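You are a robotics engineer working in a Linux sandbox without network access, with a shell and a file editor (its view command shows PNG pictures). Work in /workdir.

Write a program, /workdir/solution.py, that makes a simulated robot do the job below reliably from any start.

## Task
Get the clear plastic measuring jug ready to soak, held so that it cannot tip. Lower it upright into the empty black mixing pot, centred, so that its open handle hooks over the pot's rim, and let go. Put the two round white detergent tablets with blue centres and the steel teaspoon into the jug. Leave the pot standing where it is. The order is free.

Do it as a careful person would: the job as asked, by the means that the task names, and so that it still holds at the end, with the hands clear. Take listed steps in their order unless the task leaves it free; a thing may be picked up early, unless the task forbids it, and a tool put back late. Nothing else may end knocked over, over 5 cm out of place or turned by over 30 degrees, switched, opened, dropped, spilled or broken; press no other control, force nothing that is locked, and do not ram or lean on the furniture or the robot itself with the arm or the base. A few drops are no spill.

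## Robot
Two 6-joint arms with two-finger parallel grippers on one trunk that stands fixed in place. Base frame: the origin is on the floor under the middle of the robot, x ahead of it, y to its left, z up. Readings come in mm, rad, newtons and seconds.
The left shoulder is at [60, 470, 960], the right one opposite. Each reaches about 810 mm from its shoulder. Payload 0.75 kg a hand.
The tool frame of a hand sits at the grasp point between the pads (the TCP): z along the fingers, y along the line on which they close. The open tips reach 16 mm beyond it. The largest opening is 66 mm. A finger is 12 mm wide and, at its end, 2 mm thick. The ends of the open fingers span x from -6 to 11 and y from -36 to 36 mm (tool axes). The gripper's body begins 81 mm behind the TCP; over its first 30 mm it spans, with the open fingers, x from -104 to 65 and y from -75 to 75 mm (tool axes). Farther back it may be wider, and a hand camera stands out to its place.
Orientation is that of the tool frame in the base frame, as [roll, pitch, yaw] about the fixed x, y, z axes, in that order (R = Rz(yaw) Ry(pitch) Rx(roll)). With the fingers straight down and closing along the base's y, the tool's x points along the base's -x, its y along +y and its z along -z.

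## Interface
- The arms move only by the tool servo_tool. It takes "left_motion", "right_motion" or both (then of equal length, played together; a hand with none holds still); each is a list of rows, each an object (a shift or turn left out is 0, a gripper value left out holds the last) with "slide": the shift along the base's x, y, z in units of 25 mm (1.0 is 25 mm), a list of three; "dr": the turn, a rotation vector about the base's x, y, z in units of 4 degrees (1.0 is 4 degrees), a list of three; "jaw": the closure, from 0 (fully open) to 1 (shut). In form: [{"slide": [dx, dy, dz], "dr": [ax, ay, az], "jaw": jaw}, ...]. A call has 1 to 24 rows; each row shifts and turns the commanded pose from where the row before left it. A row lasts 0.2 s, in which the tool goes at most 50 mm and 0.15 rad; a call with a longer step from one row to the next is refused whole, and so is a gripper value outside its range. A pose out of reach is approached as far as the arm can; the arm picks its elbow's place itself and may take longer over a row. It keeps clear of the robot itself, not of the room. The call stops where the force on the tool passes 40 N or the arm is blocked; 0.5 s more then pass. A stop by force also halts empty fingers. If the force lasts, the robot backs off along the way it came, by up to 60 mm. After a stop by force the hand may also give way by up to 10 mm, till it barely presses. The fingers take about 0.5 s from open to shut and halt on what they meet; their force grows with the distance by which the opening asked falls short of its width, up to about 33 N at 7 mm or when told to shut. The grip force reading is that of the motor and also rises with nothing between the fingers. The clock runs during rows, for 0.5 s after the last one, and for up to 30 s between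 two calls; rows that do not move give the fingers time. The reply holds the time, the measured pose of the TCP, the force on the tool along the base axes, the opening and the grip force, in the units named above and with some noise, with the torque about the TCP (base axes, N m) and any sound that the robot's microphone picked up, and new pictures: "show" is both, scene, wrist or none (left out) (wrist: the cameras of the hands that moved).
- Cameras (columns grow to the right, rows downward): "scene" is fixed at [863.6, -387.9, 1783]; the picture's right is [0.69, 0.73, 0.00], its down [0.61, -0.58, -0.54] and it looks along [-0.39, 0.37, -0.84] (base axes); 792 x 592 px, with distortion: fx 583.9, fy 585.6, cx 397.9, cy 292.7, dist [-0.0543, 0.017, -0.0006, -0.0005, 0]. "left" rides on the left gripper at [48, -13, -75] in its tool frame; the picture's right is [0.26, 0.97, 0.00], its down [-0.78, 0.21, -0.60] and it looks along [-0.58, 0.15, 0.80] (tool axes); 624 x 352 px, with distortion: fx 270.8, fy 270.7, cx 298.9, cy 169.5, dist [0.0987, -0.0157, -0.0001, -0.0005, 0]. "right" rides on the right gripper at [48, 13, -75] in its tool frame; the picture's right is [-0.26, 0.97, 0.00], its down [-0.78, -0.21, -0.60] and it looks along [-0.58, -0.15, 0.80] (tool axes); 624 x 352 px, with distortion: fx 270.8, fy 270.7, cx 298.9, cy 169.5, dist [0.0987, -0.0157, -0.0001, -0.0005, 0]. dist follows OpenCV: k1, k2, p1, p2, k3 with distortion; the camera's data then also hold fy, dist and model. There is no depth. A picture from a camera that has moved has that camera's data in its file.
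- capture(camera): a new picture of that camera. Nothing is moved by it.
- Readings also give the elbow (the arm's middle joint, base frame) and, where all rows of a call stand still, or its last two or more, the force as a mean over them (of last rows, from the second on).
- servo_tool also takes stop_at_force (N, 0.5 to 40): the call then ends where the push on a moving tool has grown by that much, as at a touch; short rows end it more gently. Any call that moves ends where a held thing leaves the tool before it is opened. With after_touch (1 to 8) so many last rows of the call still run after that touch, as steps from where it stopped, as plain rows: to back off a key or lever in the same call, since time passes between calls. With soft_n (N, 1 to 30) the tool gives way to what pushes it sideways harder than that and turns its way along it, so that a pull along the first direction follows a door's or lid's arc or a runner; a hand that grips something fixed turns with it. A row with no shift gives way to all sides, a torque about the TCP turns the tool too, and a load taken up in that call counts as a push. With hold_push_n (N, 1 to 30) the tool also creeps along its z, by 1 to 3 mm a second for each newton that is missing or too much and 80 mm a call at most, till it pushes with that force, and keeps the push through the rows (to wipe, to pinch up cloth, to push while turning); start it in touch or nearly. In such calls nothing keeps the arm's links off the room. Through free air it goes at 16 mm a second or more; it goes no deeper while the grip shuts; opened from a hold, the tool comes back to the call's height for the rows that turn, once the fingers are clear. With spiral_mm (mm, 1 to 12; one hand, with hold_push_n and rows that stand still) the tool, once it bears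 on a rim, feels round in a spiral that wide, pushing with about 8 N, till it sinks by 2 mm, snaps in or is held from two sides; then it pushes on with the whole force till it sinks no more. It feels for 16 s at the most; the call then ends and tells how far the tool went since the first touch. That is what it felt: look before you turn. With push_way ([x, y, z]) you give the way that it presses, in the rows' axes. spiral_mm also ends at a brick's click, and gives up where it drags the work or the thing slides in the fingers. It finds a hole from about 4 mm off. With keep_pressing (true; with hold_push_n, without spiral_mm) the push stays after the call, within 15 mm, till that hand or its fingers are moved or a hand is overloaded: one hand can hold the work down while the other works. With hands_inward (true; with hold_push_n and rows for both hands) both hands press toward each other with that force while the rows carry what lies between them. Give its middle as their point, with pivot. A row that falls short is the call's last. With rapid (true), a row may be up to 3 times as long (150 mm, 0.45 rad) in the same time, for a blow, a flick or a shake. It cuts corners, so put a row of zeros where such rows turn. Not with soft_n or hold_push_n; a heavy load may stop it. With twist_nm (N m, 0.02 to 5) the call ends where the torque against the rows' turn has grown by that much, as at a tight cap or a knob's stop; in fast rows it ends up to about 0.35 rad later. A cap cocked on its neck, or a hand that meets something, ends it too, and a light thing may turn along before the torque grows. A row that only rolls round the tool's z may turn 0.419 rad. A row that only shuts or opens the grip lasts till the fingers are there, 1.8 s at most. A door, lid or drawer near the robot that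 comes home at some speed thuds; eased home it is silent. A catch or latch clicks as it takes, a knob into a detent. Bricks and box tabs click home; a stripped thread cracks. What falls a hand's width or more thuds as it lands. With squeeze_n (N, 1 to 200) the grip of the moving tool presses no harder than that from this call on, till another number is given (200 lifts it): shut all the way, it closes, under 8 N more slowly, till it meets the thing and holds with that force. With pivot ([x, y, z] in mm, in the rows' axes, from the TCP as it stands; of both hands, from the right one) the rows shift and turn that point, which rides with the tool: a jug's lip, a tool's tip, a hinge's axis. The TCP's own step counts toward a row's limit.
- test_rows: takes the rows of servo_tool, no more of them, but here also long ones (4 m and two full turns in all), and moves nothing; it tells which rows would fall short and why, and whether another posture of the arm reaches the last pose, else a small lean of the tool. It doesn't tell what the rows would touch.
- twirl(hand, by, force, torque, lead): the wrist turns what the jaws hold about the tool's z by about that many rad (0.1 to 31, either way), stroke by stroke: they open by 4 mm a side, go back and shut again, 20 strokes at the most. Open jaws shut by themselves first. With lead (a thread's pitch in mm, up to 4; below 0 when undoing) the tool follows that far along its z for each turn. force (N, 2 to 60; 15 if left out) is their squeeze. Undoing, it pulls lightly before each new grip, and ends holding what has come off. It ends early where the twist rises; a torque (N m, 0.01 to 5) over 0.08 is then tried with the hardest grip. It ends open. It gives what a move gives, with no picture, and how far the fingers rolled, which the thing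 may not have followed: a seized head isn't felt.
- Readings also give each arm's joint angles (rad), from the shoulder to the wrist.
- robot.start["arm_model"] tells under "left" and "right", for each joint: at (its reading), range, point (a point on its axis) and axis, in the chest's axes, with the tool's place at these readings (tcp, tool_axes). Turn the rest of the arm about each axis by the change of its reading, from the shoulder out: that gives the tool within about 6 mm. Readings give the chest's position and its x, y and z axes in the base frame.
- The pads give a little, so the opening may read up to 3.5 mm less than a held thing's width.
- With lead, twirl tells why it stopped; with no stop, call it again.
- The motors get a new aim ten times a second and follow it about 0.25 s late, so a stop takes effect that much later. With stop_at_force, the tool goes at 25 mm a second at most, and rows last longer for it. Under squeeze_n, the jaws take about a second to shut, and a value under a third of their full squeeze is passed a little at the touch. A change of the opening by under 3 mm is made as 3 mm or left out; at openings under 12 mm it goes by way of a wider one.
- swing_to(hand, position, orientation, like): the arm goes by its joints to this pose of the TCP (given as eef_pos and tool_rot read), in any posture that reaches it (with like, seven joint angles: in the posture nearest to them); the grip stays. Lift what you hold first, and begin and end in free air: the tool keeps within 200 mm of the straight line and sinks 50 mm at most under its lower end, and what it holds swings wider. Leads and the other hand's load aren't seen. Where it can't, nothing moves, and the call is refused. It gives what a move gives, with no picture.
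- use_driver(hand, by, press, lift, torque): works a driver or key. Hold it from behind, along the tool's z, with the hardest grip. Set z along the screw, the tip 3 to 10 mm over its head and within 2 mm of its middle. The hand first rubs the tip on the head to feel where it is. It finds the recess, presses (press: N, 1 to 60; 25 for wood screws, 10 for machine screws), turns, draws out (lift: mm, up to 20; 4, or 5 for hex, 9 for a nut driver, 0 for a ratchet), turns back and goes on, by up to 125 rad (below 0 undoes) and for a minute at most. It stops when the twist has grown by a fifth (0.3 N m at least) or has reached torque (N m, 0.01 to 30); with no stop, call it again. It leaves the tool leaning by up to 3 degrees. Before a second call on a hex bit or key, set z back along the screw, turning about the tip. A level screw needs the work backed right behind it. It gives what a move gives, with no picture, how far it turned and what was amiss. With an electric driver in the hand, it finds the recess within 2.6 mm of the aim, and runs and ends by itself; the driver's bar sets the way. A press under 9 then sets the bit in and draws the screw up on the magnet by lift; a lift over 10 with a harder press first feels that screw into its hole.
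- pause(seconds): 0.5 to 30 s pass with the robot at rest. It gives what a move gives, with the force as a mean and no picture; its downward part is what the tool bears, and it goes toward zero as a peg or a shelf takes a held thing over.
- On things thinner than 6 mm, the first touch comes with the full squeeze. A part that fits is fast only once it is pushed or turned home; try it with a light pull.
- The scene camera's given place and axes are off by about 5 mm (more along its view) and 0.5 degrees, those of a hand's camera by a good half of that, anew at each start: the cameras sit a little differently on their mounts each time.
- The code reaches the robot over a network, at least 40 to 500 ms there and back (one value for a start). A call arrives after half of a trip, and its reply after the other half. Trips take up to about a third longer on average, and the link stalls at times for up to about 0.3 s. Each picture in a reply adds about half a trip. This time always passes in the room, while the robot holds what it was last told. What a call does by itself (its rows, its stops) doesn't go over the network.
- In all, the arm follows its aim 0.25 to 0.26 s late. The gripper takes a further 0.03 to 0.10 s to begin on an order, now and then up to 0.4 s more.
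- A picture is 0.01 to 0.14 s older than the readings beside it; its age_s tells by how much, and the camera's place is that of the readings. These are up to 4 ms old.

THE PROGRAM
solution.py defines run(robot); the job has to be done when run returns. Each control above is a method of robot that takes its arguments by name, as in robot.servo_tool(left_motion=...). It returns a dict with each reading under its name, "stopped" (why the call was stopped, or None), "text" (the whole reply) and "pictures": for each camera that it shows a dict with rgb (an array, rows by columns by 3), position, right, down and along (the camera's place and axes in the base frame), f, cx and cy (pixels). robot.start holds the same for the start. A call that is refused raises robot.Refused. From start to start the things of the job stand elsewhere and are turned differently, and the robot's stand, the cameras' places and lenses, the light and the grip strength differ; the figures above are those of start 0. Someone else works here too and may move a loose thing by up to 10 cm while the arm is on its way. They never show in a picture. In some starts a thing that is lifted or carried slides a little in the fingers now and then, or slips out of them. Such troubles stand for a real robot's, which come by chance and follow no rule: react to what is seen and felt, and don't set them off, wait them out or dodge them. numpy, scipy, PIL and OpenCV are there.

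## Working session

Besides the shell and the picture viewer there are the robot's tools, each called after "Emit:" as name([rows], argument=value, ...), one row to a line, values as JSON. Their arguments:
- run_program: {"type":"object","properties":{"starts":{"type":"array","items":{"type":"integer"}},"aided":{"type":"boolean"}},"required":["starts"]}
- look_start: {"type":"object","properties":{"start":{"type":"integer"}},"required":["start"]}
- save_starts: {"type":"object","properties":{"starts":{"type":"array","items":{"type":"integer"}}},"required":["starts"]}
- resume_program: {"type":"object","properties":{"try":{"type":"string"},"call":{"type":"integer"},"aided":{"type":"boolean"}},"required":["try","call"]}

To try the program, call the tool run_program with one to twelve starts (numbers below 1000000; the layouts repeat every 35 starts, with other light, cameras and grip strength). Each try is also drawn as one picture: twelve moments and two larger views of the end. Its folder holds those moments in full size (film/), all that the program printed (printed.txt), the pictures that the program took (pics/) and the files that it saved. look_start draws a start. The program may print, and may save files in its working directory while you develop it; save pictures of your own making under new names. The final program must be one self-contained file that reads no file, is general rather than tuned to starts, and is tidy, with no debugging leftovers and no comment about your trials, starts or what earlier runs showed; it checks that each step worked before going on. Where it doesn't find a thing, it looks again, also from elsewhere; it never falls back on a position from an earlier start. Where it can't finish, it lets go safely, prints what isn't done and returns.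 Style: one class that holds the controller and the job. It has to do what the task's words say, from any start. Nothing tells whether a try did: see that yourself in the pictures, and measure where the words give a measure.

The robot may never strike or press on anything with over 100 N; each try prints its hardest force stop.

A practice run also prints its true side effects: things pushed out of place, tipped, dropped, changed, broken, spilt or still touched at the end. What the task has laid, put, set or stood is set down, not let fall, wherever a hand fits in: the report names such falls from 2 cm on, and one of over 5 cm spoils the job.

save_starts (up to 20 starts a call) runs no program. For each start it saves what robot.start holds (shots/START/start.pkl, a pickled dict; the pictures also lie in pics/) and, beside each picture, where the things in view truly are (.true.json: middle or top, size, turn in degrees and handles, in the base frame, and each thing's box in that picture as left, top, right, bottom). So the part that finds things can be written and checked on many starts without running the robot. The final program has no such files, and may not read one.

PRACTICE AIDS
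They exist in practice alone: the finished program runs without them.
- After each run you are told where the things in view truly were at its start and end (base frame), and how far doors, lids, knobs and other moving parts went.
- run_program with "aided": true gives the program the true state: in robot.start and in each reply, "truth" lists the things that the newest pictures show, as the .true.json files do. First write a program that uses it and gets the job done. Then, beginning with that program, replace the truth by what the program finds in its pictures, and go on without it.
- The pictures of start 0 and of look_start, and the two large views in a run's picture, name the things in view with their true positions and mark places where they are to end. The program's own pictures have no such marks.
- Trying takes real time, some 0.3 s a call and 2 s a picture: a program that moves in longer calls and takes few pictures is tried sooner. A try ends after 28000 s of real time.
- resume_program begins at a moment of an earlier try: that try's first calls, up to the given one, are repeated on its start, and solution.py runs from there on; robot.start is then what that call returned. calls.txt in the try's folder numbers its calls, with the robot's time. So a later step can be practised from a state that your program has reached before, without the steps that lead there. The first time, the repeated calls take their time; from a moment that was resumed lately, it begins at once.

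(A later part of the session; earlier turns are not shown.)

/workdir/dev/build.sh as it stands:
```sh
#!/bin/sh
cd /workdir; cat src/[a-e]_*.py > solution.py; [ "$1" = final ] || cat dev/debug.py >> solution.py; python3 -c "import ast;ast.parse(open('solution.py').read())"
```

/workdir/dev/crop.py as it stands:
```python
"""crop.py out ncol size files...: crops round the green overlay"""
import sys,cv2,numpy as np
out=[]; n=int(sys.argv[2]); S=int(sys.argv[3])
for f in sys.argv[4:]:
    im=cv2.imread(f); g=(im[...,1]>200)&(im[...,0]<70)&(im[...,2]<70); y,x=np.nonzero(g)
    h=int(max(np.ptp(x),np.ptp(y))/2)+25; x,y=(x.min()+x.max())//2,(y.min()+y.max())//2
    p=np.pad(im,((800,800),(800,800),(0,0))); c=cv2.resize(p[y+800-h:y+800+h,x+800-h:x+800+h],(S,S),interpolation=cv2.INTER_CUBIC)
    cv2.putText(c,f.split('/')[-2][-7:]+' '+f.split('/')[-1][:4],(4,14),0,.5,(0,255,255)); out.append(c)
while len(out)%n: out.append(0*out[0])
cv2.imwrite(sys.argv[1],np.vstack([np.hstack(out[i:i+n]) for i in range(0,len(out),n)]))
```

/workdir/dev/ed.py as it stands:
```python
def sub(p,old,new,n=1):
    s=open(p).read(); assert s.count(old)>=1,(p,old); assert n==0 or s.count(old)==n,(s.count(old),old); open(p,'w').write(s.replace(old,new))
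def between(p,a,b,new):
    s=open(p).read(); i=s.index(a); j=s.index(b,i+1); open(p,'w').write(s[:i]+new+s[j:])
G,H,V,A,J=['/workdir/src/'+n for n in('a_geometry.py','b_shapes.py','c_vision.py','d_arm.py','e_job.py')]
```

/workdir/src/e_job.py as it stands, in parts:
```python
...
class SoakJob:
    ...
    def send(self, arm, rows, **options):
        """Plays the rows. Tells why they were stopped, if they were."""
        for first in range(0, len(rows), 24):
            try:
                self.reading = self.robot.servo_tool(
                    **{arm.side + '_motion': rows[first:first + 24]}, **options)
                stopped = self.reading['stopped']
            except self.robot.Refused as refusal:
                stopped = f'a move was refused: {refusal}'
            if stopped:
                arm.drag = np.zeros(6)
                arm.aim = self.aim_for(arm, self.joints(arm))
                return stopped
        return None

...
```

```bash
cd /workdir && grep -n "Trouble\|> grip.*jug\|> size_up.*jug\|track jug\|> choose" runs/051_start110/log.txt | grep -v "d0[0-9][0-9] q=0.[67].*moved \[ *-\?[0-3]\." | cut -c1-160 | head -36; grep -n -B8 "a pose is out of reach" runs/051_start337/log.txt | grep -v "track\|look" | cut -c1-170;  grep -n "> grip.*jug\|> size_up.*jug\|> choose" runs/051_start337/log.txt | cut -c1-160
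```

```text
14:   4.0 c2     > choose_carry
16:   4.0 c2       > size_up left jug [48.0 30.2 139.1 | 173.0 -56.8 -48.2]
25:  23.5 c6       > size_up left jug [15.5 54.5 139.1 | 173.0 -56.8 -6.2]
37:  42.9 c11      track jug d011 q=0.20 [530.9 67.5 872.5 | -0.4 -2.6 47.4] moved [10.2 -8.3  5.6] [-0.3  0.4 -1.1]
38:  42.9 c11      track jug d011 q=0.21 [519.8 60.3 858.4 | -0.1 -2.1 50.7] moved [ -0.9 -15.5  -8.4] [-0.4  0.9  2.2]
39:  42.9 c11  PRINT Trouble: the jug is not where it was
53:  53.6 c15    > choose_carry
55:  53.6 c15      > size_up left jug [40.6 39.5 139.1 | 173.0 -56.8 -36.2]
64:  73.1 c19      > size_up left jug [15.5 54.5 139.1 | 173.0 -56.8 -6.2]
85: 101.0 c28    > grip left jug [8.8 54.6 138.6 | 172.6 -56.5 -0.1]
107: 124.2 c38  PRINT Trouble: a pose is out of reach
138: 163.9 c53    > choose_carry
140: 163.9 c53      > size_up left jug [50.9 25.0 139.1 | 173.0 -56.8 -54.2]
161: 199.3 c65    > grip left jug [14.3 54.5 138.5 | 173.0 -57.2 -6.1]
183: 222.2 c75  PRINT Trouble: a pose is out of reach
214: 262.5 c91    > choose_carry
216: 262.5 c91      > size_up left jug [46.4 -32.1 130.8 | 175.1 -38.9 -116.9]
237: 292.2 c100   > grip left jug [46.0 -31.7 133.7 | 174.9 -42.1 -116.5]
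269: 324.7 c121   > choose_carry
271: 324.7 c121     > size_up left jug [46.4 -32.1 130.8 | 175.1 -38.9 -116.9]
278: 343.7 c124       track jug d124 q=0.69 [510.0 53.4 856.2 | -1.3 -3.7 61.4] moved [  5.7 -19.6  -1.8] [ 2.6 -2.9 -0.5]
283: 347.2 c126     track jug d126 q=0.70 [507.2 51.3 856.4 | -1.1 -4.0 61.5] moved [-2.7 -2.   0.2] [ 0.4 -0.   0.2]
287: 350.2 c128     track jug d128 q=0.71 [507.0 49.8 857.3 | -1.5 -3.4 61.4] moved [-0.2 -1.6  0.9] [-0.7 -0.1 -0.2]
292: 355.6 c130   > grip left jug [47.4 -32.2 129.1 | 175.1 -38.8 -117.0]
324: 381.9 c146   > choose_carry
326: 381.9 c146     > size_up left jug [46.8 -31.8 133.5 | 174.9 -41.9 -116.6]
333: 400.2 c149       track jug d149 q=0.70 [512.5 47.8 856.2 | -2.0 -3.1 69.5] moved [  5.5 -19.8  -1.6] [ 2.3 -3.  -1.2]
338: 403.5 c151     track jug d151 q=0.71 [509.8 45.7 856.6 | -1.7 -3.7 69.9] moved [-2.7 -2.   0.4] [0.7 0.1 0.5]
342: 407.6 c154     track jug d154 q=0.72 [509.2 44.3 856.5 | -1.8 -3.7 70.1] moved [-0.6 -1.4 -0.1] [-0.  -0.1  0.2]
347: 413.0 c156   > grip left jug [42.9 -36.7 129.7 | 175.3 -38.9 -123.3]
379: 444.2 c176   > choose_carry
381: 444.2 c176     > size_up left jug [43.3 -36.5 133.5 | 174.9 -41.9 -122.6]
388: 462.9 c179       track jug d179 q=0.70 [505.3 48.1 856.3 | -2.1 -3.1 72.2] moved [  5.2 -20.3  -1.7] [ 2.4 -2.9 -1. ]
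393: 466.2 c181     track jug d181 q=0.67 [501.2 46.3 857.7 | -1.7 -3.6 72.2] moved [-4.1 -1.8  1.5] [ 0.6  0.2 -0. ]
397: 469.5 c183     track jug d183 q=0.70 [501.1 45.5 857.8 | -2.0 -3.1 72.4] moved [-0.1 -0.8  0. ] [-0.6 -0.1  0.2]
402: 475.8 c186   > grip left jug [42.2 -36.8 135.5 | 174.1 -45.2 -121.6]
65-  54.7 c26        => jug in pot [0.1 -20.7 207.8 | 11.6 -9.2 -117.0]
66-  54.7 c26      > glide left [406.3 -67.1 1154.7 | -178.7 -46.8 -80.0] 7 2
67:  54.7 c26  PRINT Trouble: a pose is out of reach
14:   3.9 c2     > choose_carry
16:   3.9 c2       > size_up left jug [-26.5 -50.1 139.1 | 173.0 -56.8 161.8]
25:  17.4 c6       > size_up left jug [36.3 -43.5 139.1 | -173.0 -56.8 30.2]
45:  38.5 c17    > grip left jug [36.3 -43.1 139.7 | -173.2 -56.8 30.1]
98:  85.6 c43    > choose_carry
100:  85.6 c43      > size_up right jug [35.0 -44.6 139.1 | 173.0 -56.8 -132.2]
121: 114.9 c55    > grip right jug [37.7 -40.5 139.9 | 172.6 -57.1 -126.0]
153: 143.7 c76    > choose_carry
155: 143.7 c76      > size_up left jug [-21.1 -52.6 139.1 | 173.0 -56.8 167.8]
164: 159.1 c80      > size_up left jug [40.6 -39.5 139.1 | -173.0 -56.8 36.2]
184: 180.5 c92    > grip left jug [40.0 -40.6 140.6 | -172.2 -56.9 35.2]
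212: 192.4 c99    > choose_carry
214: 192.4 c99      > size_up left jug [-9.7 -55.8 139.1 | 173.0 -56.8 179.8]
235: 216.7 c109   > grip left jug [-15.9 -54.2 139.1 | 172.9 -56.9 174.0]
```

```bash
cd /workdir && sed -n '328,335p' runs/051_start327/log.txt | cut -c1-170; python3 dev/crop.py /tmp/v.png 3 400 runs/051_start327/d133.jpg runs/051_start327/d151.jpg runs/051_start110/d011.jpg; sed -n '25,38p' runs/051_start110/log.txt | grep -v "set_fing\|width"| cut -c1-170; sed -n '100,107p;175,183p' runs/051_start110/log.txt | grep -v "track\|look" | cut -c1-170
```

```text
 245.7 c132       > look left
 245.7 c133     track spoon d133 q=0.62 [550.9 20.8 850.6 | 0.3 2.2 159.2] moved [ -5.5   9.4 -12. ] [-1.1 -1.9  0.8]
 245.7 c133     track o67 d133 q=0.58 [544.1 18.8 855.8 | -0.5 0.0 157.9] moved [-12.4   7.3  -6.8] [ 0.4 -0.2 -0.5]
 245.7 c133     track o67 d133 q=0.65 [561.8 24.4 852.6 | -0.3 -2.6 157.6] moved [  5.3  13.  -10. ] [ 1.3  2.3 -0.8]
 245.7 c133     track spoon d133 q=0.62 [550.7 20.8 850.8 | 0.3 2.1 159.3] moved [ -5.7   9.3 -11.8] [-1.1 -1.8  0.8]
 245.7 c133     track o67 d133 q=0.57 [543.2 18.6 856.4 | -0.4 -0.1 158.1] moved [-13.2   7.1  -6.2] [ 0.4 -0.  -0.4]
 245.7 c133     track o67 d133 q=0.65 [563.3 24.9 851.7 | -0.4 -2.5 157.5] moved [  6.8  13.4 -10.9] [ 1.3  2.2 -1. ]
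 245.7 c133 PRINT Trouble: the spoon is not where it was
  23.5 c6       > size_up left jug [15.5 54.5 139.1 | 173.0 -56.8 -6.2]
  23.5 c6         > go_and_look left  300 [482.8 116.9 1005.8 | 172.3 -60.1 41.8] 
  35.9 c7           > travel left [448.7 130.7 1107.7 | 157.2 -33.8 58.3]
  39.1 c8             at [-1.9 -1.5 -1.4] [-0.4  0.4 -0.3] lag [ 1.8  0.8  1.7 -0.1 -1.1  0.2] F [-11.1  17.5 -11.1] w 66.1
  39.1 c8           > look left
  39.1 c9         track jug d009 q=0.69 [520.6 75.8 866.8 | -0.5 -3.0 48.5] moved [1.6 2.7 0. ] [0.  0.3 1.2]
  39.1 c9     > close_in left jug jug [21.1 52.6 139.1 | 173.0 -56.8 -12.2] 75 28.87049314517529
  39.1 c9       > travel left [432.2 90.7 1043.7 | 173.4 -59.9 36.1]
  42.9 c10        at [-1.   0.3  0.5] [-0.1  0.2  0.5] lag [ 2.5  0.6  1.4 -0.  -1.2 -0.2] F [ 1.6 -1.6  3.7] w 66.1
  42.9 c10      > look left
  42.9 c11      track jug d011 q=0.20 [530.9 67.5 872.5 | -0.4 -2.6 47.4] moved [10.2 -8.3  5.6] [-0.3  0.4 -1.1]
  42.9 c11      track jug d011 q=0.21 [519.8 60.3 858.4 | -0.1 -2.1 50.7] moved [ -0.9 -15.5  -8.4] [-0.4  0.9  2.2]
 124.2 c38        => jug in pot [15.9 1.8 189.5 | -1.2 -9.7 -23.7]
 124.2 c38      > glide left [443.9 -70.3 1156.8 | 174.8 -50.1 -30.3] 7 2
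 124.2 c38  PRINT Trouble: a pose is out of reach
 222.2 c75        => jug in pot [1.4 10.3 185.4 | -0.6 -6.0 -20.5]
 222.2 c75      > glide left [445.6 -74.9 1160.7 | 176.6 -54.0 -30.6] 7 2
 222.2 c75  PRINT Trouble: a pose is out of reach
```

View /tmp/v.png

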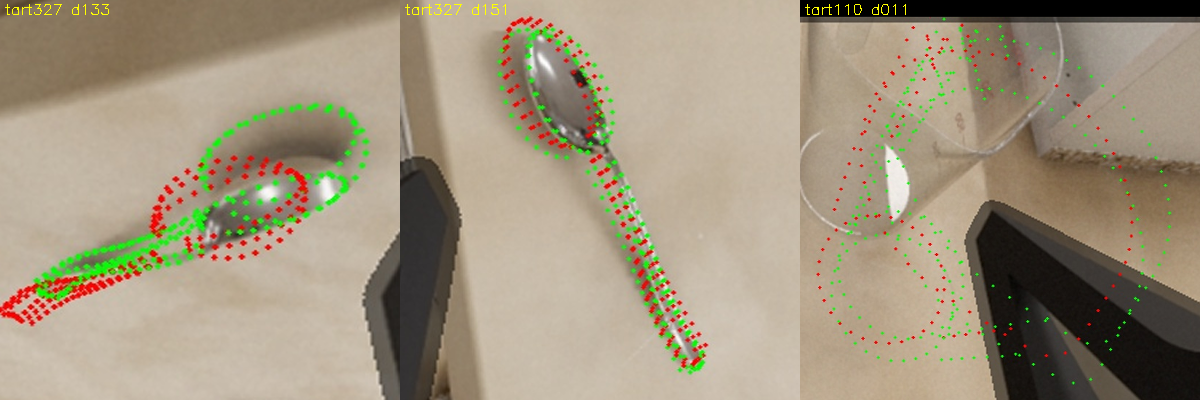

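```bash
cd /workdir && for r in 051_start327 051_start330 049_start307 048_start321; do n=$(grep -n "STOPPED" runs/$r/log.txt | head -1 | cut -d: -f1); echo $r; sed -n "$((n-30)),$((n+14))p" runs/$r/log.txt | grep " lag \|STOPPED" | cut -c1-130 | tail -4; done
```

```text
051_start327
 209.6 c112     at [2.6 0.4 4.2] [ 0.2 -0.5  0.1] lag [ 2.9  1.3  6.1  0.9 -1.4 -0.1] F [-21.7 -23.1  -0.1] w 25.9
 215.6 c119     at [2.2 4.  1.5] [ 0.3 -0.6  0.5] lag [ 2.9  1.3  6.1  0.9 -1.4 -0.1] F [-6.7 -6.5  5.5] w 13.0
 218.4 c123     STOPPED stopped in row 8 (right hand): the held thing left the tool; the commanded pose is now the measured one
 231.2 c126     at [-2.3  0.5 16.1] [ 2.8 -2.9 -0. ] lag [ 3.2 -1.1  9.9 -0.2 -0.3 -0.1] F [12.8  0.9 10. ] w 15.1
051_start330
 243.7 c127     at [-0.2  0.4  1. ] [-0.2  0.  -0.5] lag [ 2.2  1.  -1.6  0.4  0.3 -0.2] F [3.7 7.  8.3] w 26.2
 248.4 c132     at [0.5 6.1 8.9] [ 0.6 -0.6  0.7] lag [ 3.1 -0.9 -2.3  0.4  0.3 -0.5] F [-5.4  0.4  5.7] w 26.2
 249.7 c134   STOPPED stopped in row 6 (right hand): the held thing left the tool; the commanded pose is now the measured one
 259.8 c137     at [-1.2  0.4 11.3] [ 1.6 -0.9 -0.3] lag [ 4.3 -1.3 -5.3 -0.4  0.6 -0.2] F [10.   0.8  8. ] w 15.0
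049_start307
 219.0 c116     at [-1.   0.7  0.7] [ 0.1 -0.2  0.2] lag [ 3.   1.7 -1.1 -0.   0.5 -0.5] F [3.2 3.  5.2] w 25.7
 224.6 c122     at [0.1 4.  8.2] [ 0.1 -0.6  0.4] lag [ 3.4  0.6 -1.5 -0.   0.5 -0.7] F [-2.5 -0.1  7.8] w 26.1
 226.0 c124   STOPPED stopped in row 6 (right hand): the held thing left the tool; the commanded pose is now the measured one
 235.5 c127     at [-0.9 -1.9 10.7] [ 1.6 -0.8 -0.5] lag [ 3.6  0.9 -4.2 -1.   0.5 -0.2] F [10.3  0.2  7.7] w 14.8
048_start321
 157.2 c95        at [-0.3 -0.3  0.1] [-0.2  0.   0.2] lag [ 1.7  0.   5.4  0.6 -0.2  0.1] F [-17.8 -12.6   0.6] w 65.7
 160.9 c98      at [ 0.2  0.6 -0.3] [0.3 0.  0.1] lag [ 1.6 -0.4  5.6  0.4 -0.2  0. ] F [-19.3 -13.1   1.9] w 65.7
 163.1 c100   STOPPED stopped in row 6 (right hand): the held thing left the tool; the commanded pose is now the measured one
 173.4 c103     at [-3.   2.5 16.5] [ 0.7 -1.6  0.6] lag [ 2.1 -2.3  0.1  0.2  0.7 -0.3] F [10.6  1.1  8.8] w 23.5
```

```bash
cd /workdir && python3 - <<'E'
import sys; sys.path.insert(0,'dev')
from ed import *
sub(J,'''                stopped = self.reading['stopped']
''','''                stopped = self.reading['stopped']
                if not stopped and 'out of reach' in self.reading['text']:
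                    stopped = f'the {arm.side} arm is at the end of its reach'
''')
E
sh dev/build.sh; awk 'length>100' src/*.py; sed -n 170,173p runs/051_start327/calls.txt; python3 dev/sum.py 051 | cut -c1-200
```

```text
170 314.1 s servo_tool
171 315.3 s servo_tool
172 317.1 s servo_tool
173 317.2 s capture
110 c11 [seat_jug] the jug is not where it was; w9.5; c38 [seat_jug] a pose is out of reach; w6.8; c75 held h185 t6.0; c75 [seat_jug] a pose is out of reach; w4.9; w5.3; w6.5; w6.5; w6.8; c221 held h1
327 w5.4; c48 held h31 t0.1; c52 free h31 t0.2; c89 [tablet] the tablet is not where it was; c123 [put_in_jug] (right hand): the held thing left the tool; c133 [spoon] the spoon is not where it was; c
328 w8.4; c51 held h30 t1.2; c55 free h30 t1.2; c88 [tablet] the tablet is not where it was 
329 w3.3; c64 held h23 t0.7; c68 free h22 t0.7 
330 w5.9; c59 held h24 t0.7; c63 free h24 t0.8; c134 [spoon] (right hand): the held thing left the tool; c146 [spoon] the spoon is not where it was 
331 c7 [seat_jug] the jug is not where it was; w4.5; c58 held h28 t0.9; c62 free h29 t1.1 
332 c8 [seat_jug] the jug is not where it was; w4.0; c64 held h23 t0.4; c68 free h23 t0.3 
333 w7.2; c50 held h35 t0.6; c54 free h22 t1.0 
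334 w8.9; c48 held h33 t1.9; c52 free h33 t3.0 
335 w4.2; c46 held h27 t1.3; c50 free h26 t1.5 
336 w6.5; c46 held h30 t0.4; c50 free h23 t0.3 
337 w7.4; c26 [seat_jug] a pose is out of reach; w8.1; w5.0; c95 [seat_jug] (left hand): the held thing left the tool; w8.1; c118 held h184 t7.3; c121 free h150 t1.6; c149 held h28 t2.0; c153 free h27
```

Emit:
run_program(starts=[327,338,339,340,341,342,343,344,345,346,347,348])

```text
start 327: the program ran to its end; ended at 277 s after 156 calls; force stops 0; side effects: none; picture: runs/052_start327/film.png
truly, at the start (base frame, mm): measuring jug middle [592.0, 264.0, 932.0], turned -35.0 degrees; mixing pot middle [380.0, 223.0, 927.0], turned -139.0 degrees; detergent tablet middle [643.0, 120.0, 868.0], turned 45.0 degrees; detergent tablet middle [444.0, 102.0, 868.0], turned -82.0 degrees; teaspoon middle [587.0, -1.0, 867.0], turned -176.0 degrees
truly, at the end (base frame, mm): measuring jug middle [398.0, 224.0, 952.0], turned 14.0 degrees; mixing pot middle [380.0, 223.0, 927.0], turned -139.0 degrees; detergent tablet middle [409.0, 231.0, 903.0], turned -109.0 degrees; detergent tablet middle [372.0, 240.0, 891.0], turned 176.0 degrees; teaspoon middle [387.0, 219.0, 935.0], turned 42.0 degrees
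truly, parts that move: front right carcass screw slides from -1 (shut) to 23 (open) mm: 0 at the start, 0 to 0 on the way, 0 at the end; back right carcass screw slides from -1 (shut) to 23 (open) mm: 0 at the start, 0 to 0 on the way, 0 at the end; vice jaw slides from -2 (shut) to 55 (open) mm: -2 at the start, -2 to -2 on the way, -2 at the end; vice handle turns from 0 (shut) to 4900 (open) degrees: 0 at the start, 0 to 0 on the way, 0 at the end; sealant gun rod slides from -1 (shut) to 70 (open) mm: -0 at the start, -0 to -0 on the way, -0 at the end
Done: the jug stands in the pot, with both tablets and the teaspoon in it.

start 338: the program ran to its end; ended at 288 s after 181 calls; force stops 0; side effects: none; picture: runs/052_start338/film.png
truly, at the start (base frame, mm): measuring jug middle [539.0, 141.0, 932.0], turned -68.0 degrees; mixing pot middle [440.0, -45.0, 927.0], turned -111.0 degrees; detergent tablet middle [643.0, -92.0, 868.0], turned 45.0 degrees; detergent tablet middle [585.0, -211.0, 868.0], turned 114.0 degrees; teaspoon middle [655.0, -240.0, 867.0], turned 53.0 degrees
truly, at the end (base frame, mm): measuring jug middle [447.0, -64.0, 952.0], turned -84.0 degrees; mixing pot middle [442.0, -47.0, 927.0], turned -111.0 degrees; detergent tablet middle [438.0, -72.0, 891.0], turned 62.0 degrees; teaspoon middle [455.0, -54.0, 955.0], turned -153.0 degrees
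truly, parts that move: front right carcass screw slides from -1 (shut) to 23 (open) mm: 0 at the start, 0 to 0 on the way, 0 at the end; vice jaw slides from -2 (shut) to 55 (open) mm: -2 at the start, -2 to -2 on the way, -2 at the end; vice handle turns from 0 (shut) to 4900 (open) degrees: 0 at the start, 0 to 0 on the way, 0 at the end; sealant gun rod slides from -1 (shut) to 70 (open) mm: -0 at the start, -0 to -0 on the way, -0 at the end; back right carcass screw slides from -1 (shut) to 23 (open) mm: 0 at the start, 0 to 0 on the way, 0 at the end
Trouble: stopped in row 6 (right hand): the held thing left the tool; the commanded pose is now the measured one
Done: the jug stands in the pot, with both tablets and the teaspoon in it.

start 339: the program ran to its end; ended at 257 s after 151 calls; force stops 0; side effects: none; picture: runs/052_start339/film.png
truly, at the start (base frame, mm): measuring jug middle [547.0, 142.0, 932.0], turned -91.0 degrees; mixing pot middle [409.0, -30.0, 927.0], turned -159.0 degrees; detergent tablet middle [643.0, -92.0, 868.0], turned 45.0 degrees; detergent tablet middle [500.0, -134.0, 868.0], turned -83.0 degrees; teaspoon middle [606.0, -199.0, 867.0], turned 106.0 degrees
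truly, at the end (base frame, mm): measuring jug middle [394.0, -36.0, 952.0], turned -158.0 degrees; mixing pot middle [410.0, -29.0, 927.0], turned -159.0 degrees; detergent tablet middle [429.0, -11.0, 893.0], turned 148.0 degrees; detergent tablet middle [384.0, -32.0, 891.0], turned -10.0 degrees; teaspoon middle [420.0, -33.0, 936.0], turned -121.0 degrees
truly, parts that move: front right carcass screw slides from -1 (shut) to 23 (open) mm: 0 at the start, 0 to 0 on the way, 0 at the end; back right carcass screw slides from -1 (shut) to 23 (open) mm: 0 at the start, 0 to 0 on the way, 0 at the end; vice jaw slides from -2 (shut) to 55 (open) mm: -2 at the start, -2 to -2 on the way, -2 at the end; vice handle turns from 0 (shut) to 4900 (open) degrees: 0 at the start, 0 to 0 on the way, 0 at the end; sealant gun rod slides from -1 (shut) to 70 (open) mm: -0 at the start, -0 to -0 on the way, -0 at the end
Done: the jug stands in the pot, with both tablets and the teaspoon in it.

start 340: the program ran to its end; ended at 305 s after 145 calls; force stops 0; side effects: none; picture: runs/052_start340/film.png
truly, at the start (base frame, mm): measuring jug middle [552.0, 167.0, 932.0], turned -78.0 degrees; mixing pot middle [370.0, 30.0, 927.0], turned 118.0 degrees; detergent tablet middle [643.0, -92.0, 868.0], turned 45.0 degrees; detergent tablet middle [494.0, -139.0, 868.0], turned 107.0 degrees; teaspoon middle [642.0, -229.0, 867.0], turned 7.0 degrees
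truly, at the end (base frame, mm): measuring jug middle [368.0, 11.0, 952.0], turned -90.0 degrees; mixing pot middle [370.0, 29.0, 927.0], turned 117.0 degrees; detergent tablet middle [344.0, 13.0, 892.0], turned -88.0 degrees; teaspoon middle [363.0, 48.0, 958.0], turned -100.0 degrees
truly, parts that move: front right carcass screw slides from -1 (shut) to 23 (open) mm: 0 at the start, 0 to 0 on the way, 0 at the end; back right carcass screw slides from -1 (shut) to 23 (open) mm: 0 at the start, 0 to 0 on the way, 0 at the end; vice jaw slides from -2 (shut) to 55 (open) mm: -2 at the start, -2 to -2 on the way, -2 at the end; vice handle turns from 0 (shut) to 4900 (open) degrees: 0 at the start, 0 to 0 on the way, 0 at the end; sealant gun rod slides from -1 (shut) to 70 (open) mm: -0 at the start, -0 to -0 on the way, -0 at the end
Done: the jug stands in the pot, with both tablets and the teaspoon in it.

start 341: the program ran to its end; ended at 314 s after 158 calls; force stops 0; side effects: none; picture: runs/052_start341/film.png
truly, at the start (base frame, mm): measuring jug middle [523.0, 98.0, 932.0], turned -16.0 degrees; mixing pot middle [388.0, -39.0, 927.0], turned -136.0 degrees; detergent tablet middle [643.0, -163.0, 868.0], turned 45.0 degrees; detergent tablet middle [496.0, -238.0, 868.0], turned -119.0 degrees; teaspoon middle [588.0, -195.0, 867.0], turned 139.0 degrees
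truly, at the end (base frame, mm): measuring jug middle [403.0, -50.0, 952.0], turned -34.0 degrees; mixing pot middle [389.0, -39.0, 927.0], turned -136.0 degrees; detergent tablet middle [404.0, -54.0, 891.0], turned 82.0 degrees; detergent tablet middle [380.0, -16.0, 892.0], turned -93.0 degrees; teaspoon middle [396.0, -42.0, 935.0], turned 69.0 degrees
truly, parts that move: front right carcass screw slides from -1 (shut) to 23 (open) mm: 0 at the start, 0 to 0 on the way, 0 at the end; back right carcass screw slides from -1 (shut) to 23 (open) mm: 0 at the start, 0 to 0 on the way, 0 at the end; vice jaw slides from -2 (shut) to 55 (open) mm: -2 at the start, -2 to -2 on the way, -2 at the end; vice handle turns from 0 (shut) to 4900 (open) degrees: 0 at the start, 0 to 0 on the way, 0 at the end; sealant gun rod slides from -1 (shut) to 70 (open) mm: -0 at the start, -0 to -0 on the way, -0 at the end
Trouble: the tablet is not where it was
Done: the jug stands in the pot, with both tablets and the teaspoon in it.

start 342: the program ran to its end; ended at 271 s after 156 calls; force stops 0; side effects: none; picture: runs/052_start342/film.png
truly, at the start (base frame, mm): measuring jug middle [589.0, 48.0, 932.0], turned -142.0 degrees; mixing pot middle [377.0, -86.0, 927.0], turned 51.0 degrees; detergent tablet middle [643.0, -163.0, 868.0], turned 45.0 degrees; detergent tablet middle [540.0, -109.0, 868.0], turned -68.0 degrees; teaspoon middle [593.0, -274.0, 867.0], turned 139.0 degrees
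truly, at the end (base frame, mm): measuring jug middle [362.0, -92.0, 962.0], turned -165.0 degrees; mixing pot middle [380.0, -87.0, 927.0], turned 51.0 degrees; detergent tablet middle [379.0, -65.0, 901.0], turned 121.0 degrees; detergent tablet middle [382.0, -105.0, 903.0], turned 118.0 degrees; teaspoon middle [369.0, -83.0, 945.0], turned 67.0 degrees
truly, parts that move: front right carcass screw slides from -1 (shut) to 23 (open) mm: 0 at the start, 0 to 0 on the way, 0 at the end; back right carcass screw slides from -1 (shut) to 23 (open) mm: 0 at the start, 0 to 0 on the way, 0 at the end; front left carcass screw slides from -1 (shut) to 23 (open) mm: 0 at the start, 0 to 0 on the way, 0 at the end; vice jaw slides from -2 (shut) to 55 (open) mm: -2 at the start, -2 to -2 on the way, -2 at the end; sealant gun rod slides from -1 (shut) to 70 (open) mm: -0 at the start, -0 to -0 on the way, -0 at the end; vice handle turns from 0 (shut) to 4900 (open) degrees: 0 at the start, 0 to 0 on the way, 0 at the end
Trouble: stopped in row 6 (right hand): the held thing left the tool; the commanded pose is now the measured one
Done: the jug stands in the pot, with both tablets and the teaspoon in it.

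start 343: the program ran to its end; ended at 284 s after 150 calls; force stops 0; side effects: none; picture: runs/052_start343/film.png
truly, at the start (base frame, mm): measuring jug middle [574.0, 151.0, 932.0], turned -16.0 degrees; mixing pot middle [422.0, -13.0, 927.0], turned 121.0 degrees; detergent tablet middle [643.0, -92.0, 868.0], turned 45.0 degrees; detergent tablet middle [510.0, -112.0, 868.0], turned -165.0 degrees; teaspoon middle [535.0, -219.0, 867.0], turned 138.0 degrees
truly, at the end (base frame, mm): measuring jug middle [441.0, -17.0, 952.0], turned -4.0 degrees; mixing pot middle [424.0, -16.0, 927.0], turned 124.0 degrees; detergent tablet middle [446.0, 1.0, 891.0], turned -92.0 degrees; detergent tablet middle [410.0, -38.0, 893.0], turned -70.0 degrees; teaspoon middle [427.0, -12.0, 935.0], turned -60.0 degrees
truly, parts that move: front right carcass screw slides from -1 (shut) to 23 (open) mm: 0 at the start, 0 to 0 on the way, 0 at the end; back right carcass screw slides from -1 (shut) to 23 (open) mm: 0 at the start, 0 to 0 on the way, 0 at the end; front left carcass screw slides from -1 (shut) to 23 (open) mm: 0 at the start, 0 to 0 on the way, 0 at the end; vice jaw slides from -2 (shut) to 55 (open) mm: -2 at the start, -2 to -2 on the way, -2 at the end; vice handle turns from 0 (shut) to 4900 (open) degrees: 0 at the start, 0 to 0 on the way, 0 at the end; sealant gun rod slides from -1 (shut) to 70 (open) mm: -0 at the start, -0 to -0 on the way, -0 at the end
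Done: the jug stands in the pot, with both tablets and the teaspoon in it.

start 344: the program ran to its end; ended at 297 s after 149 calls; force stops 0; side effects: none; picture: runs/052_start344/film.png
truly, at the start (base frame, mm): measuring jug middle [498.0, 124.0, 932.0], turned 125.0 degrees; mixing pot middle [361.0, 16.0, 927.0], turned -127.0 degrees; detergent tablet middle [643.0, -92.0, 868.0], turned 45.0 degrees; detergent tablet middle [423.0, -112.0, 868.0], turned -169.0 degrees; teaspoon middle [713.0, -256.0, 867.0], turned -91.0 degrees
truly, at the end (base frame, mm): measuring jug middle [349.0, 29.0, 952.0], turned 130.0 degrees; mixing pot middle [362.0, 16.0, 927.0], turned -128.0 degrees; detergent tablet middle [374.0, 39.0, 891.0], turned 82.0 degrees; detergent tablet middle [353.0, 5.0, 892.0], turned -81.0 degrees; teaspoon middle [363.0, 16.0, 933.0], turned 17.0 degrees
truly, parts that move: front right carcass screw slides from -1 (shut) to 23 (open) mm: 0 at the start, 0 to 0 on the way, 0 at the end; back right carcass screw slides from -1 (shut) to 23 (open) mm: 0 at the start, 0 to 0 on the way, 0 at the end; vice jaw slides from -2 (shut) to 55 (open) mm: -2 at the start, -2 to -2 on the way, -2 at the end; sealant gun rod slides from -1 (shut) to 70 (open) mm: -0 at the start, -0 to -0 on the way, -0 at the end; vice handle turns from 0 (shut) to 4900 (open) degrees: 0 at the start, 0 to 0 on the way, 0 at the end; sealant gun trigger slides from 0 (shut) to 20 (open) mm: -0 at the start, -0 to -0 on the way, -0 at the end
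Done: the jug stands in the pot, with both tablets and the teaspoon in it.

start 345: the program ran to its end; ended at 268 s after 165 calls; force stops 0; side effects: none; picture: runs/052_start345/film.png
truly, at the start (base frame, mm): measuring jug middle [556.0, 210.0, 932.0], turned 72.0 degrees; mixing pot middle [416.0, 33.0, 927.0], turned 108.0 degrees; detergent tablet middle [643.0, -92.0, 868.0], turned 45.0 degrees; detergent tablet middle [532.0, -190.0, 868.0], turned 71.0 degrees; teaspoon middle [723.0, -202.0, 867.0], turned 128.0 degrees
truly, at the end (base frame, mm): measuring jug middle [435.0, 44.0, 951.0], turned 33.0 degrees; mixing pot middle [421.0, 33.0, 927.0], turned 109.0 degrees; teaspoon middle [421.0, 38.0, 934.0], turned 99.0 degrees
truly, parts that move: front right carcass screw slides from -1 (shut) to 23 (open) mm: 0 at the start, 0 to 0 on the way, 0 at the end; vice jaw slides from -2 (shut) to 55 (open) mm: -2 at the start, -2 to -2 on the way, -2 at the end; vice handle turns from 0 (shut) to 4900 (open) degrees: 0 at the start, 0 to 0 on the way, 0 at the end; back right carcass screw slides from -1 (shut) to 23 (open) mm: 0 at the start, 0 to 0 on the way, 0 at the end; sealant gun rod slides from -1 (shut) to 70 (open) mm: -0 at the start, -0 to -0 on the way, -0 at the end
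Trouble: the jug is not where it was
Done: the jug stands in the pot, with both tablets and the teaspoon in it.

start 346: the program ran to its end; ended at 263 s after 161 calls; force stops 0; side effects: none; picture: runs/052_start346/film.png
truly, at the start (base frame, mm): measuring jug middle [458.0, 231.0, 932.0], turned 78.0 degrees; mixing pot middle [405.0, -9.0, 927.0], turned -54.0 degrees; detergent tablet middle [608.0, -57.0, 868.0], turned 45.0 degrees; detergent tablet middle [542.0, -76.0, 868.0], turned 2.0 degrees; teaspoon middle [575.0, -211.0, 867.0], turned 23.0 degrees; vice handle middle [497.0, -507.0, 777.0], turned to 0.0 degrees (shut 0.0, open 4900.0); vice jaw middle [582.0, -422.0, 813.0], slid to -2.0 (shut -2.0, open 55.0)
truly, at the end (base frame, mm): measuring jug middle [409.0, 9.0, 951.0], turned 78.0 degrees; mixing pot middle [407.0, -8.0, 927.0], turned -52.0 degrees; detergent tablet middle [424.0, 24.0, 901.0], turned -40.0 degrees; detergent tablet middle [417.0, -14.0, 891.0], turned 137.0 degrees; teaspoon middle [402.0, 30.0, 951.0], turned -81.0 degrees; vice handle middle [497.0, -507.0, 777.0], turned to 0.0 degrees (shut 0.0, open 4900.0)
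truly, parts that move: vice handle turns from 0 (shut) to 4900 (open) degrees: 0 at the start, 0 to 0 on the way, 0 at the end; vice jaw slides from -2 (shut) to 55 (open) mm: -2 at the start, -2 to -2 on the way, -2 at the end; front right carcass screw slides from -1 (shut) to 23 (open) mm: 0 at the start, 0 to 0 on the way, 0 at the end; sealant gun rod slides from -1 (shut) to 70 (open) mm: -0 at the start, -0 to -0 on the way, -0 at the end; back right carcass screw slides from -1 (shut) to 23 (open) mm: 0 at the start, 0 to 0 on the way, 0 at the end
Done: the jug stands in the pot, with both tablets and the teaspoon in it.

start 347: the program ran to its end; ended at 247 s after 140 calls; force stops 0; side effects: none; picture: runs/052_start347/film.png
truly, at the start (base frame, mm): measuring jug middle [482.0, 122.0, 932.0], turned 46.0 degrees; mixing pot middle [416.0, -98.0, 927.0], turned 22.0 degrees; detergent tablet middle [643.0, -163.0, 868.0], turned 45.0 degrees; detergent tablet middle [482.0, -224.0, 868.0], turned 113.0 degrees; teaspoon middle [612.0, -269.0, 867.0], turned 179.0 degrees
truly, at the end (base frame, mm): measuring jug middle [432.0, -85.0, 963.0], turned 37.0 degrees; mixing pot middle [417.0, -95.0, 927.0], turned 22.0 degrees; detergent tablet middle [396.0, -87.0, 902.0], turned 80.0 degrees; detergent tablet middle [434.0, -72.0, 902.0], turned 61.0 degrees; teaspoon middle [424.0, -90.0, 945.0], turned 116.0 degrees
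truly, parts that move: front right carcass screw slides from -1 (shut) to 23 (open) mm: 0 at the start, 0 to 0 on the way, 0 at the end; back right carcass screw slides from -1 (shut) to 23 (open) mm: 0 at the start, 0 to 0 on the way, 0 at the end; vice jaw slides from -2 (shut) to 55 (open) mm: -2 at the start, -2 to -2 on the way, -2 at the end; vice handle turns from 0 (shut) to 4900 (open) degrees: 0 at the start, 0 to 0 on the way, 0 at the end; sealant gun rod slides from -1 (shut) to 70 (open) mm: -0 at the start, -0 to -0 on the way, -0 at the end
Done: the jug stands in the pot, with both tablets and the teaspoon in it.

start 348: the program ran to its end; ended at 233 s after 140 calls; force stops 0; side effects: none; picture: runs/052_start348/film.png
truly, at the start (base frame, mm): measuring jug middle [530.0, 231.0, 932.0], turned -38.0 degrees; mixing pot middle [451.0, 1.0, 927.0], turned 142.0 degrees; detergent tablet middle [643.0, -92.0, 868.0], turned 45.0 degrees; detergent tablet middle [551.0, -73.0, 868.0], turned 78.0 degrees; teaspoon middle [557.0, -191.0, 867.0], turned -124.0 degrees
truly, at the end (base frame, mm): measuring jug middle [447.0, -17.0, 963.0], turned -100.0 degrees; mixing pot middle [452.0, 1.0, 927.0], turned 142.0 degrees; detergent tablet middle [443.0, -16.0, 903.0], turned 88.0 degrees; detergent tablet middle [447.0, 24.0, 903.0], turned 160.0 degrees; teaspoon middle [451.0, -1.0, 946.0], turned 21.0 degrees
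truly, parts that move: front right carcass screw slides from -1 (shut) to 23 (open) mm: 0 at the start, 0 to 0 on the way, 0 at the end; back right carcass screw slides from -1 (shut) to 23 (open) mm: 0 at the start, 0 to 0 on the way, 0 at the end; vice jaw slides from -2 (shut) to 55 (open) mm: -2 at the start, -2 to -2 on the way, -2 at the end; sealant gun rod slides from -1 (shut) to 70 (open) mm: -0 at the start, -0 to -0 on the way, -0 at the end
Done: the jug stands in the pot, with both tablets and the teaspoon in it.
```

```bash
cd /workdir && for r in 052_start342 049_start307 052_start338 049_start128 051_start330; do n=$(grep -n "STOPPED" runs/$r/log.txt | head -1 | cut -d: -f1); echo $r; sed -n "$((n-13)),$((n))p" runs/$r/log.txt | grep -v "> look\|set_fingers\|track o67" | cut -c1-165 | tail -8; sed -n "$n,$((n+25))p" runs/$r/log.txt | grep "  spoon \[\|  tablet \[" | cut -c1-80; done
```

```text
052_start342
 158.6 c93        at [-0.2 -0.  -0. ] [-0.1  0.2 -0. ] lag [ 2.5  2.9  0.8 -0.  -0.3 -0.3] F [-17.4 -11.4   0. ] w 66.0
 158.6 c94      track tablet d094 q=0.82 [641.4 -159.2 863.3 | 0.3 -2.3 -0.0] moved [-0.3  0.8 -0.6] [ 0.1 -0.3  0. ]
 160.2 c95        width 66.0 grip 0.0
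 160.2 c95    > glide right [637.5 -160.4 884.3 | -179.3 35.3 -159.6] 6 2.5
 162.2 c96      at [-0.5 -0.2 -1.8] [0.  0.3 0.1] lag [ 2.9  3.   2.1 -0.1 -0.5 -0.3] F [-18.9 -10.2   2.1] w 66.0
 162.2 c96    > grip right tablet [-3.0 -1.1 21.2 | -180.0 33.0 -160.0]
 164.5 c97        width 38.3 grip 15.2
 164.5 c98    STOPPED stopped in row 6 (right hand): the held thing left the tool; the commanded pose is now the measured one
 175.2 c102   tablet [612.0 -173.4 860.0 | 0.0 0.0 0.0]
 175.2 c102   spoon [580.6 -272.6 859.7 | 0.0 0.0 139.4]
049_start307
 217.1 c115       width 25.7 grip 0.1
 217.1 c115   > glide right [593.8 -272.8 881.5 | 179.2 36.2 139.5] 5 2
 219.0 c116     at [-1.   0.7  0.7] [ 0.1 -0.2  0.2] lag [ 3.   1.7 -1.1 -0.   0.5 -0.5] F [3.2 3.  5.2] w 25.7
 219.0 c116   > feel_down right [598.4 -276.5 873.4 | 179.2 36.2 139.5] 5.0 -10 6
 224.6 c122     at [0.1 4.  8.2] [ 0.1 -0.6  0.4] lag [ 3.4  0.6 -1.5 -0.   0.5 -0.7] F [-2.5 -0.1  7.8] w 26.1
 224.6 c122   > grip right spoon [6.5 -0.0 17.7 | 180.0 35.0 -0.0]
 226.0 c123       width 5.5 grip 32.9
 226.0 c124   STOPPED stopped in row 6 (right hand): the held thing left the tool; the commanded pose is now the measured one
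 235.5 c128   spoon [581.5 -264.2 859.8 | 0.0 0.0 139.6]
052_start338
 206.3 c128   > feel_down right [645.9 -243.1 869.8 | 173.8 39.7 -130.5] 5.836227706141228 -10 6
 210.3 c133     at [ 2.2 -0.7  4.3] [ 0.7 -0.7 -0.2] lag [ 2.2  0.8  3.9 -0.  -0.3  0. ] F [ 8.  -0.6  9.2] w 25.2
 211.5 c134     width 13.3 grip 0.7
 211.5 c134   > feel_down right [645.9 -243.1 869.8 | 173.8 39.7 -130.5] 5 -10 6
 215.5 c139     at [ 2.1 -1.2  3.8] [ 0.9 -0.7 -0.2] lag [ 2.2  0.8  3.9 -0.  -0.3  0. ] F [ 9.  -0.1  7.3] w 12.6
 215.5 c139   > grip right spoon [-13.3 -1.0 17.9 | 172.2 39.7 175.0]
 216.7 c140       width 5.1 grip 27.8
 216.7 c141   STOPPED stopped in row 6 (right hand): the held thing left the tool; the commanded pose is now the measured one
 225.9 c145   spoon [647.4 -247.3 859.7 | 0.0 0.0 53.8]
049_start128
 113.4 c68        at [ 0.2 -0.6 -0.3] [ 0.3  0.  -0. ] lag [ 1.5  2.1  2.5  0.2 -0.1  0.1] F [1.2 0.1 5. ] w 65.9
 113.4 c69      track tablet d069 q=0.82 [584.0 -210.9 860.4 | -1.3 -1.2 0.0] moved [-0.5  1.8 -0.6] [-0.2 -0.1 -0. ]
 115.2 c70        width 65.9 grip 0.1
 115.2 c70    > glide right [584.4 -209.9 882.8 | -178.2 12.4 -149.6] 6 2.5
 117.3 c71      at [-1.6  1.2 -0.8] [ 0.1  0.2 -0. ] lag [ 2.6  1.3  3.1  0.1 -0.2  0.1] F [2.3 0.5 5.6] w 65.9
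 117.3 c71    > grip right tablet [0.8 0.5 22.3 | 180.0 12.0 -150.0]
 119.6 c72        width 38.2 grip 15.3
 119.6 c73    STOPPED stopped in row 6 (right hand): the held thing left the tool; the commanded pose is now the measured one
 135.8 c83    tablet [629.6 -93.8 860.0 | 0.0 0.0 -0.0]
 135.8 c83    tablet [560.1 -223.5 859.8 | 0.0 0.0 -0.0]
 135.8 c83    spoon [639.2 -243.3 859.3 | 0.0 0.0 52.5]
051_start330
 241.8 c126       width 25.9 grip 0.0
 241.8 c126   > glide right [576.1 -263.7 878.9 | 175.3 39.8 121.9] 5 2
 243.7 c127     at [-0.2  0.4  1. ] [-0.2  0.  -0.5] lag [ 2.2  1.  -1.6  0.4  0.3 -0.2] F [3.7 7.  8.3] w 26.2
 243.7 c127   > feel_down right [580.1 -268.7 871.2 | 175.3 39.8 121.9] 5.418687649943551 -10 6
 248.4 c132     at [0.5 6.1 8.9] [ 0.6 -0.6  0.7] lag [ 3.1 -0.9 -2.3  0.4  0.3 -0.5] F [-5.4  0.4  5.7] w 26.2
 248.4 c132   > grip right spoon [7.2 0.3 17.7 | 176.1 39.9 -2.5]
 249.7 c133       width 5.2 grip 32.8
 249.7 c134   STOPPED stopped in row 6 (right hand): the held thing left the tool; the commanded pose is now the measured one
 259.8 c138   spoon [576.5 -247.2 859.8 | 0.0 0.0 127.5]
```

```bash
cd /workdir && cp -r src /tmp/src_052 && sh dev/build.sh final && wc -l solution.py && sed -n 1,22p solution.py && awk 'length>100' solution.py; grep -n -i "truth\|open(\|pickle\|debug\|imwrite\|start [0-9]\|trial\|TODO" solution.py; python3 -m pyflakes solution.py 2>&1 | head; grep -c "^class " solution.py; grep -n "#" solution.py | grep -v "# -----" | sed 's/.*# /# /' | cut -c1-100 | head -70
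```

```text
1725 solution.py
"""Stands the measuring jug in the mixing pot, then puts the tablets and the teaspoon into it.

Things are found by laying outlines of their shapes over the edges in the pictures. The scene
camera tells roughly where they are; every grasp and release is then steered by a hand's camera,
so that errors in the arm's readings cancel. Lengths are in mm, angles in rad, poses 4 x 4.
"""
import itertools
from types import SimpleNamespace

import cv2
import numpy as np
from scipy.spatial.transform import Rotation

X, Y, Z = np.eye(3)
DEG = np.pi / 180
BENCH = 860.0                                # nominal height of the bench top
WORKSPACE = ((250, 830), (-500, 500))        # x and y that the hands can serve


# ---------------------------------------------------------------- geometry

def norm(v):
python3.13: No module named pyflakes
1
# nominal height of the bench top
# x and y that the hands can serve
# An outline is a table of rows: point, direction, two half axes of the section round the point
# (zero for a sharp edge), the way that it faces (zero if seen from all sides) and a weight.
# the things whose turn can be seen
# as they may lie after a fall
# Seen edge on, the rings of a lying jug would match any straight line, so they count for less.
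# poses of the jug on its side, resting on its handle
# least quality of a new find
# and of a thing found again
# half the thickness of the forearm
# how far the wrist goes from the shoulder with ease
# with less bend in the elbow, friction reads as force
# how far the joints trail their aim at rest
# and how much more when they move
# midway between the fingertips, in tool axes
# the two bars of the gripper's body
# x, radius and height of drums that hold each thing
# points that stand for each thing when it is held
# as the hand comes
# lowest and highest that the jug's base comes to rest above the pot's
# with the jug this far toward its handle, its spout has as much room
# the jug crosses the rim higher still, as it may hang low in the fingers
# how high the jug is carried where nothing is in its way
# the cost of setting the jug down for the other hand
# the cost from which a thing is dragged rather than grasped
# the jug's pose in the pot's frame, once it is there
# the same, as measured when the jug was let go
# the pot's pose as the scene camera sees it
# from the pot to where the jug first stood
# the middle of the small things, as they first lay
# the side, whenever a hand took the jug to the pot
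# arm and place, whenever a hand went for a thing
# name and place, whenever a hand found nothing there
# tool poses of the grasps that have been tried
# names of the things that may have fallen
# something bears the hand: do not press on
# what went into the jug is not
# it may rest askew on its bowl
# its neck is low and its bowl is a dome
# the arm's errors change with its posture
# the handle must not bar the way to them
# A jug that slips swings toward the pinched side, and on the near side the bench ends.
# a deep, steep pinch holds best
# it is set down for the other hand to take it on
# the fingers weigh on the rim and rock the jug
# its mouth is to face an arm
# closing lifts the lower finger off the bench
# it has rolled onto its faces
```

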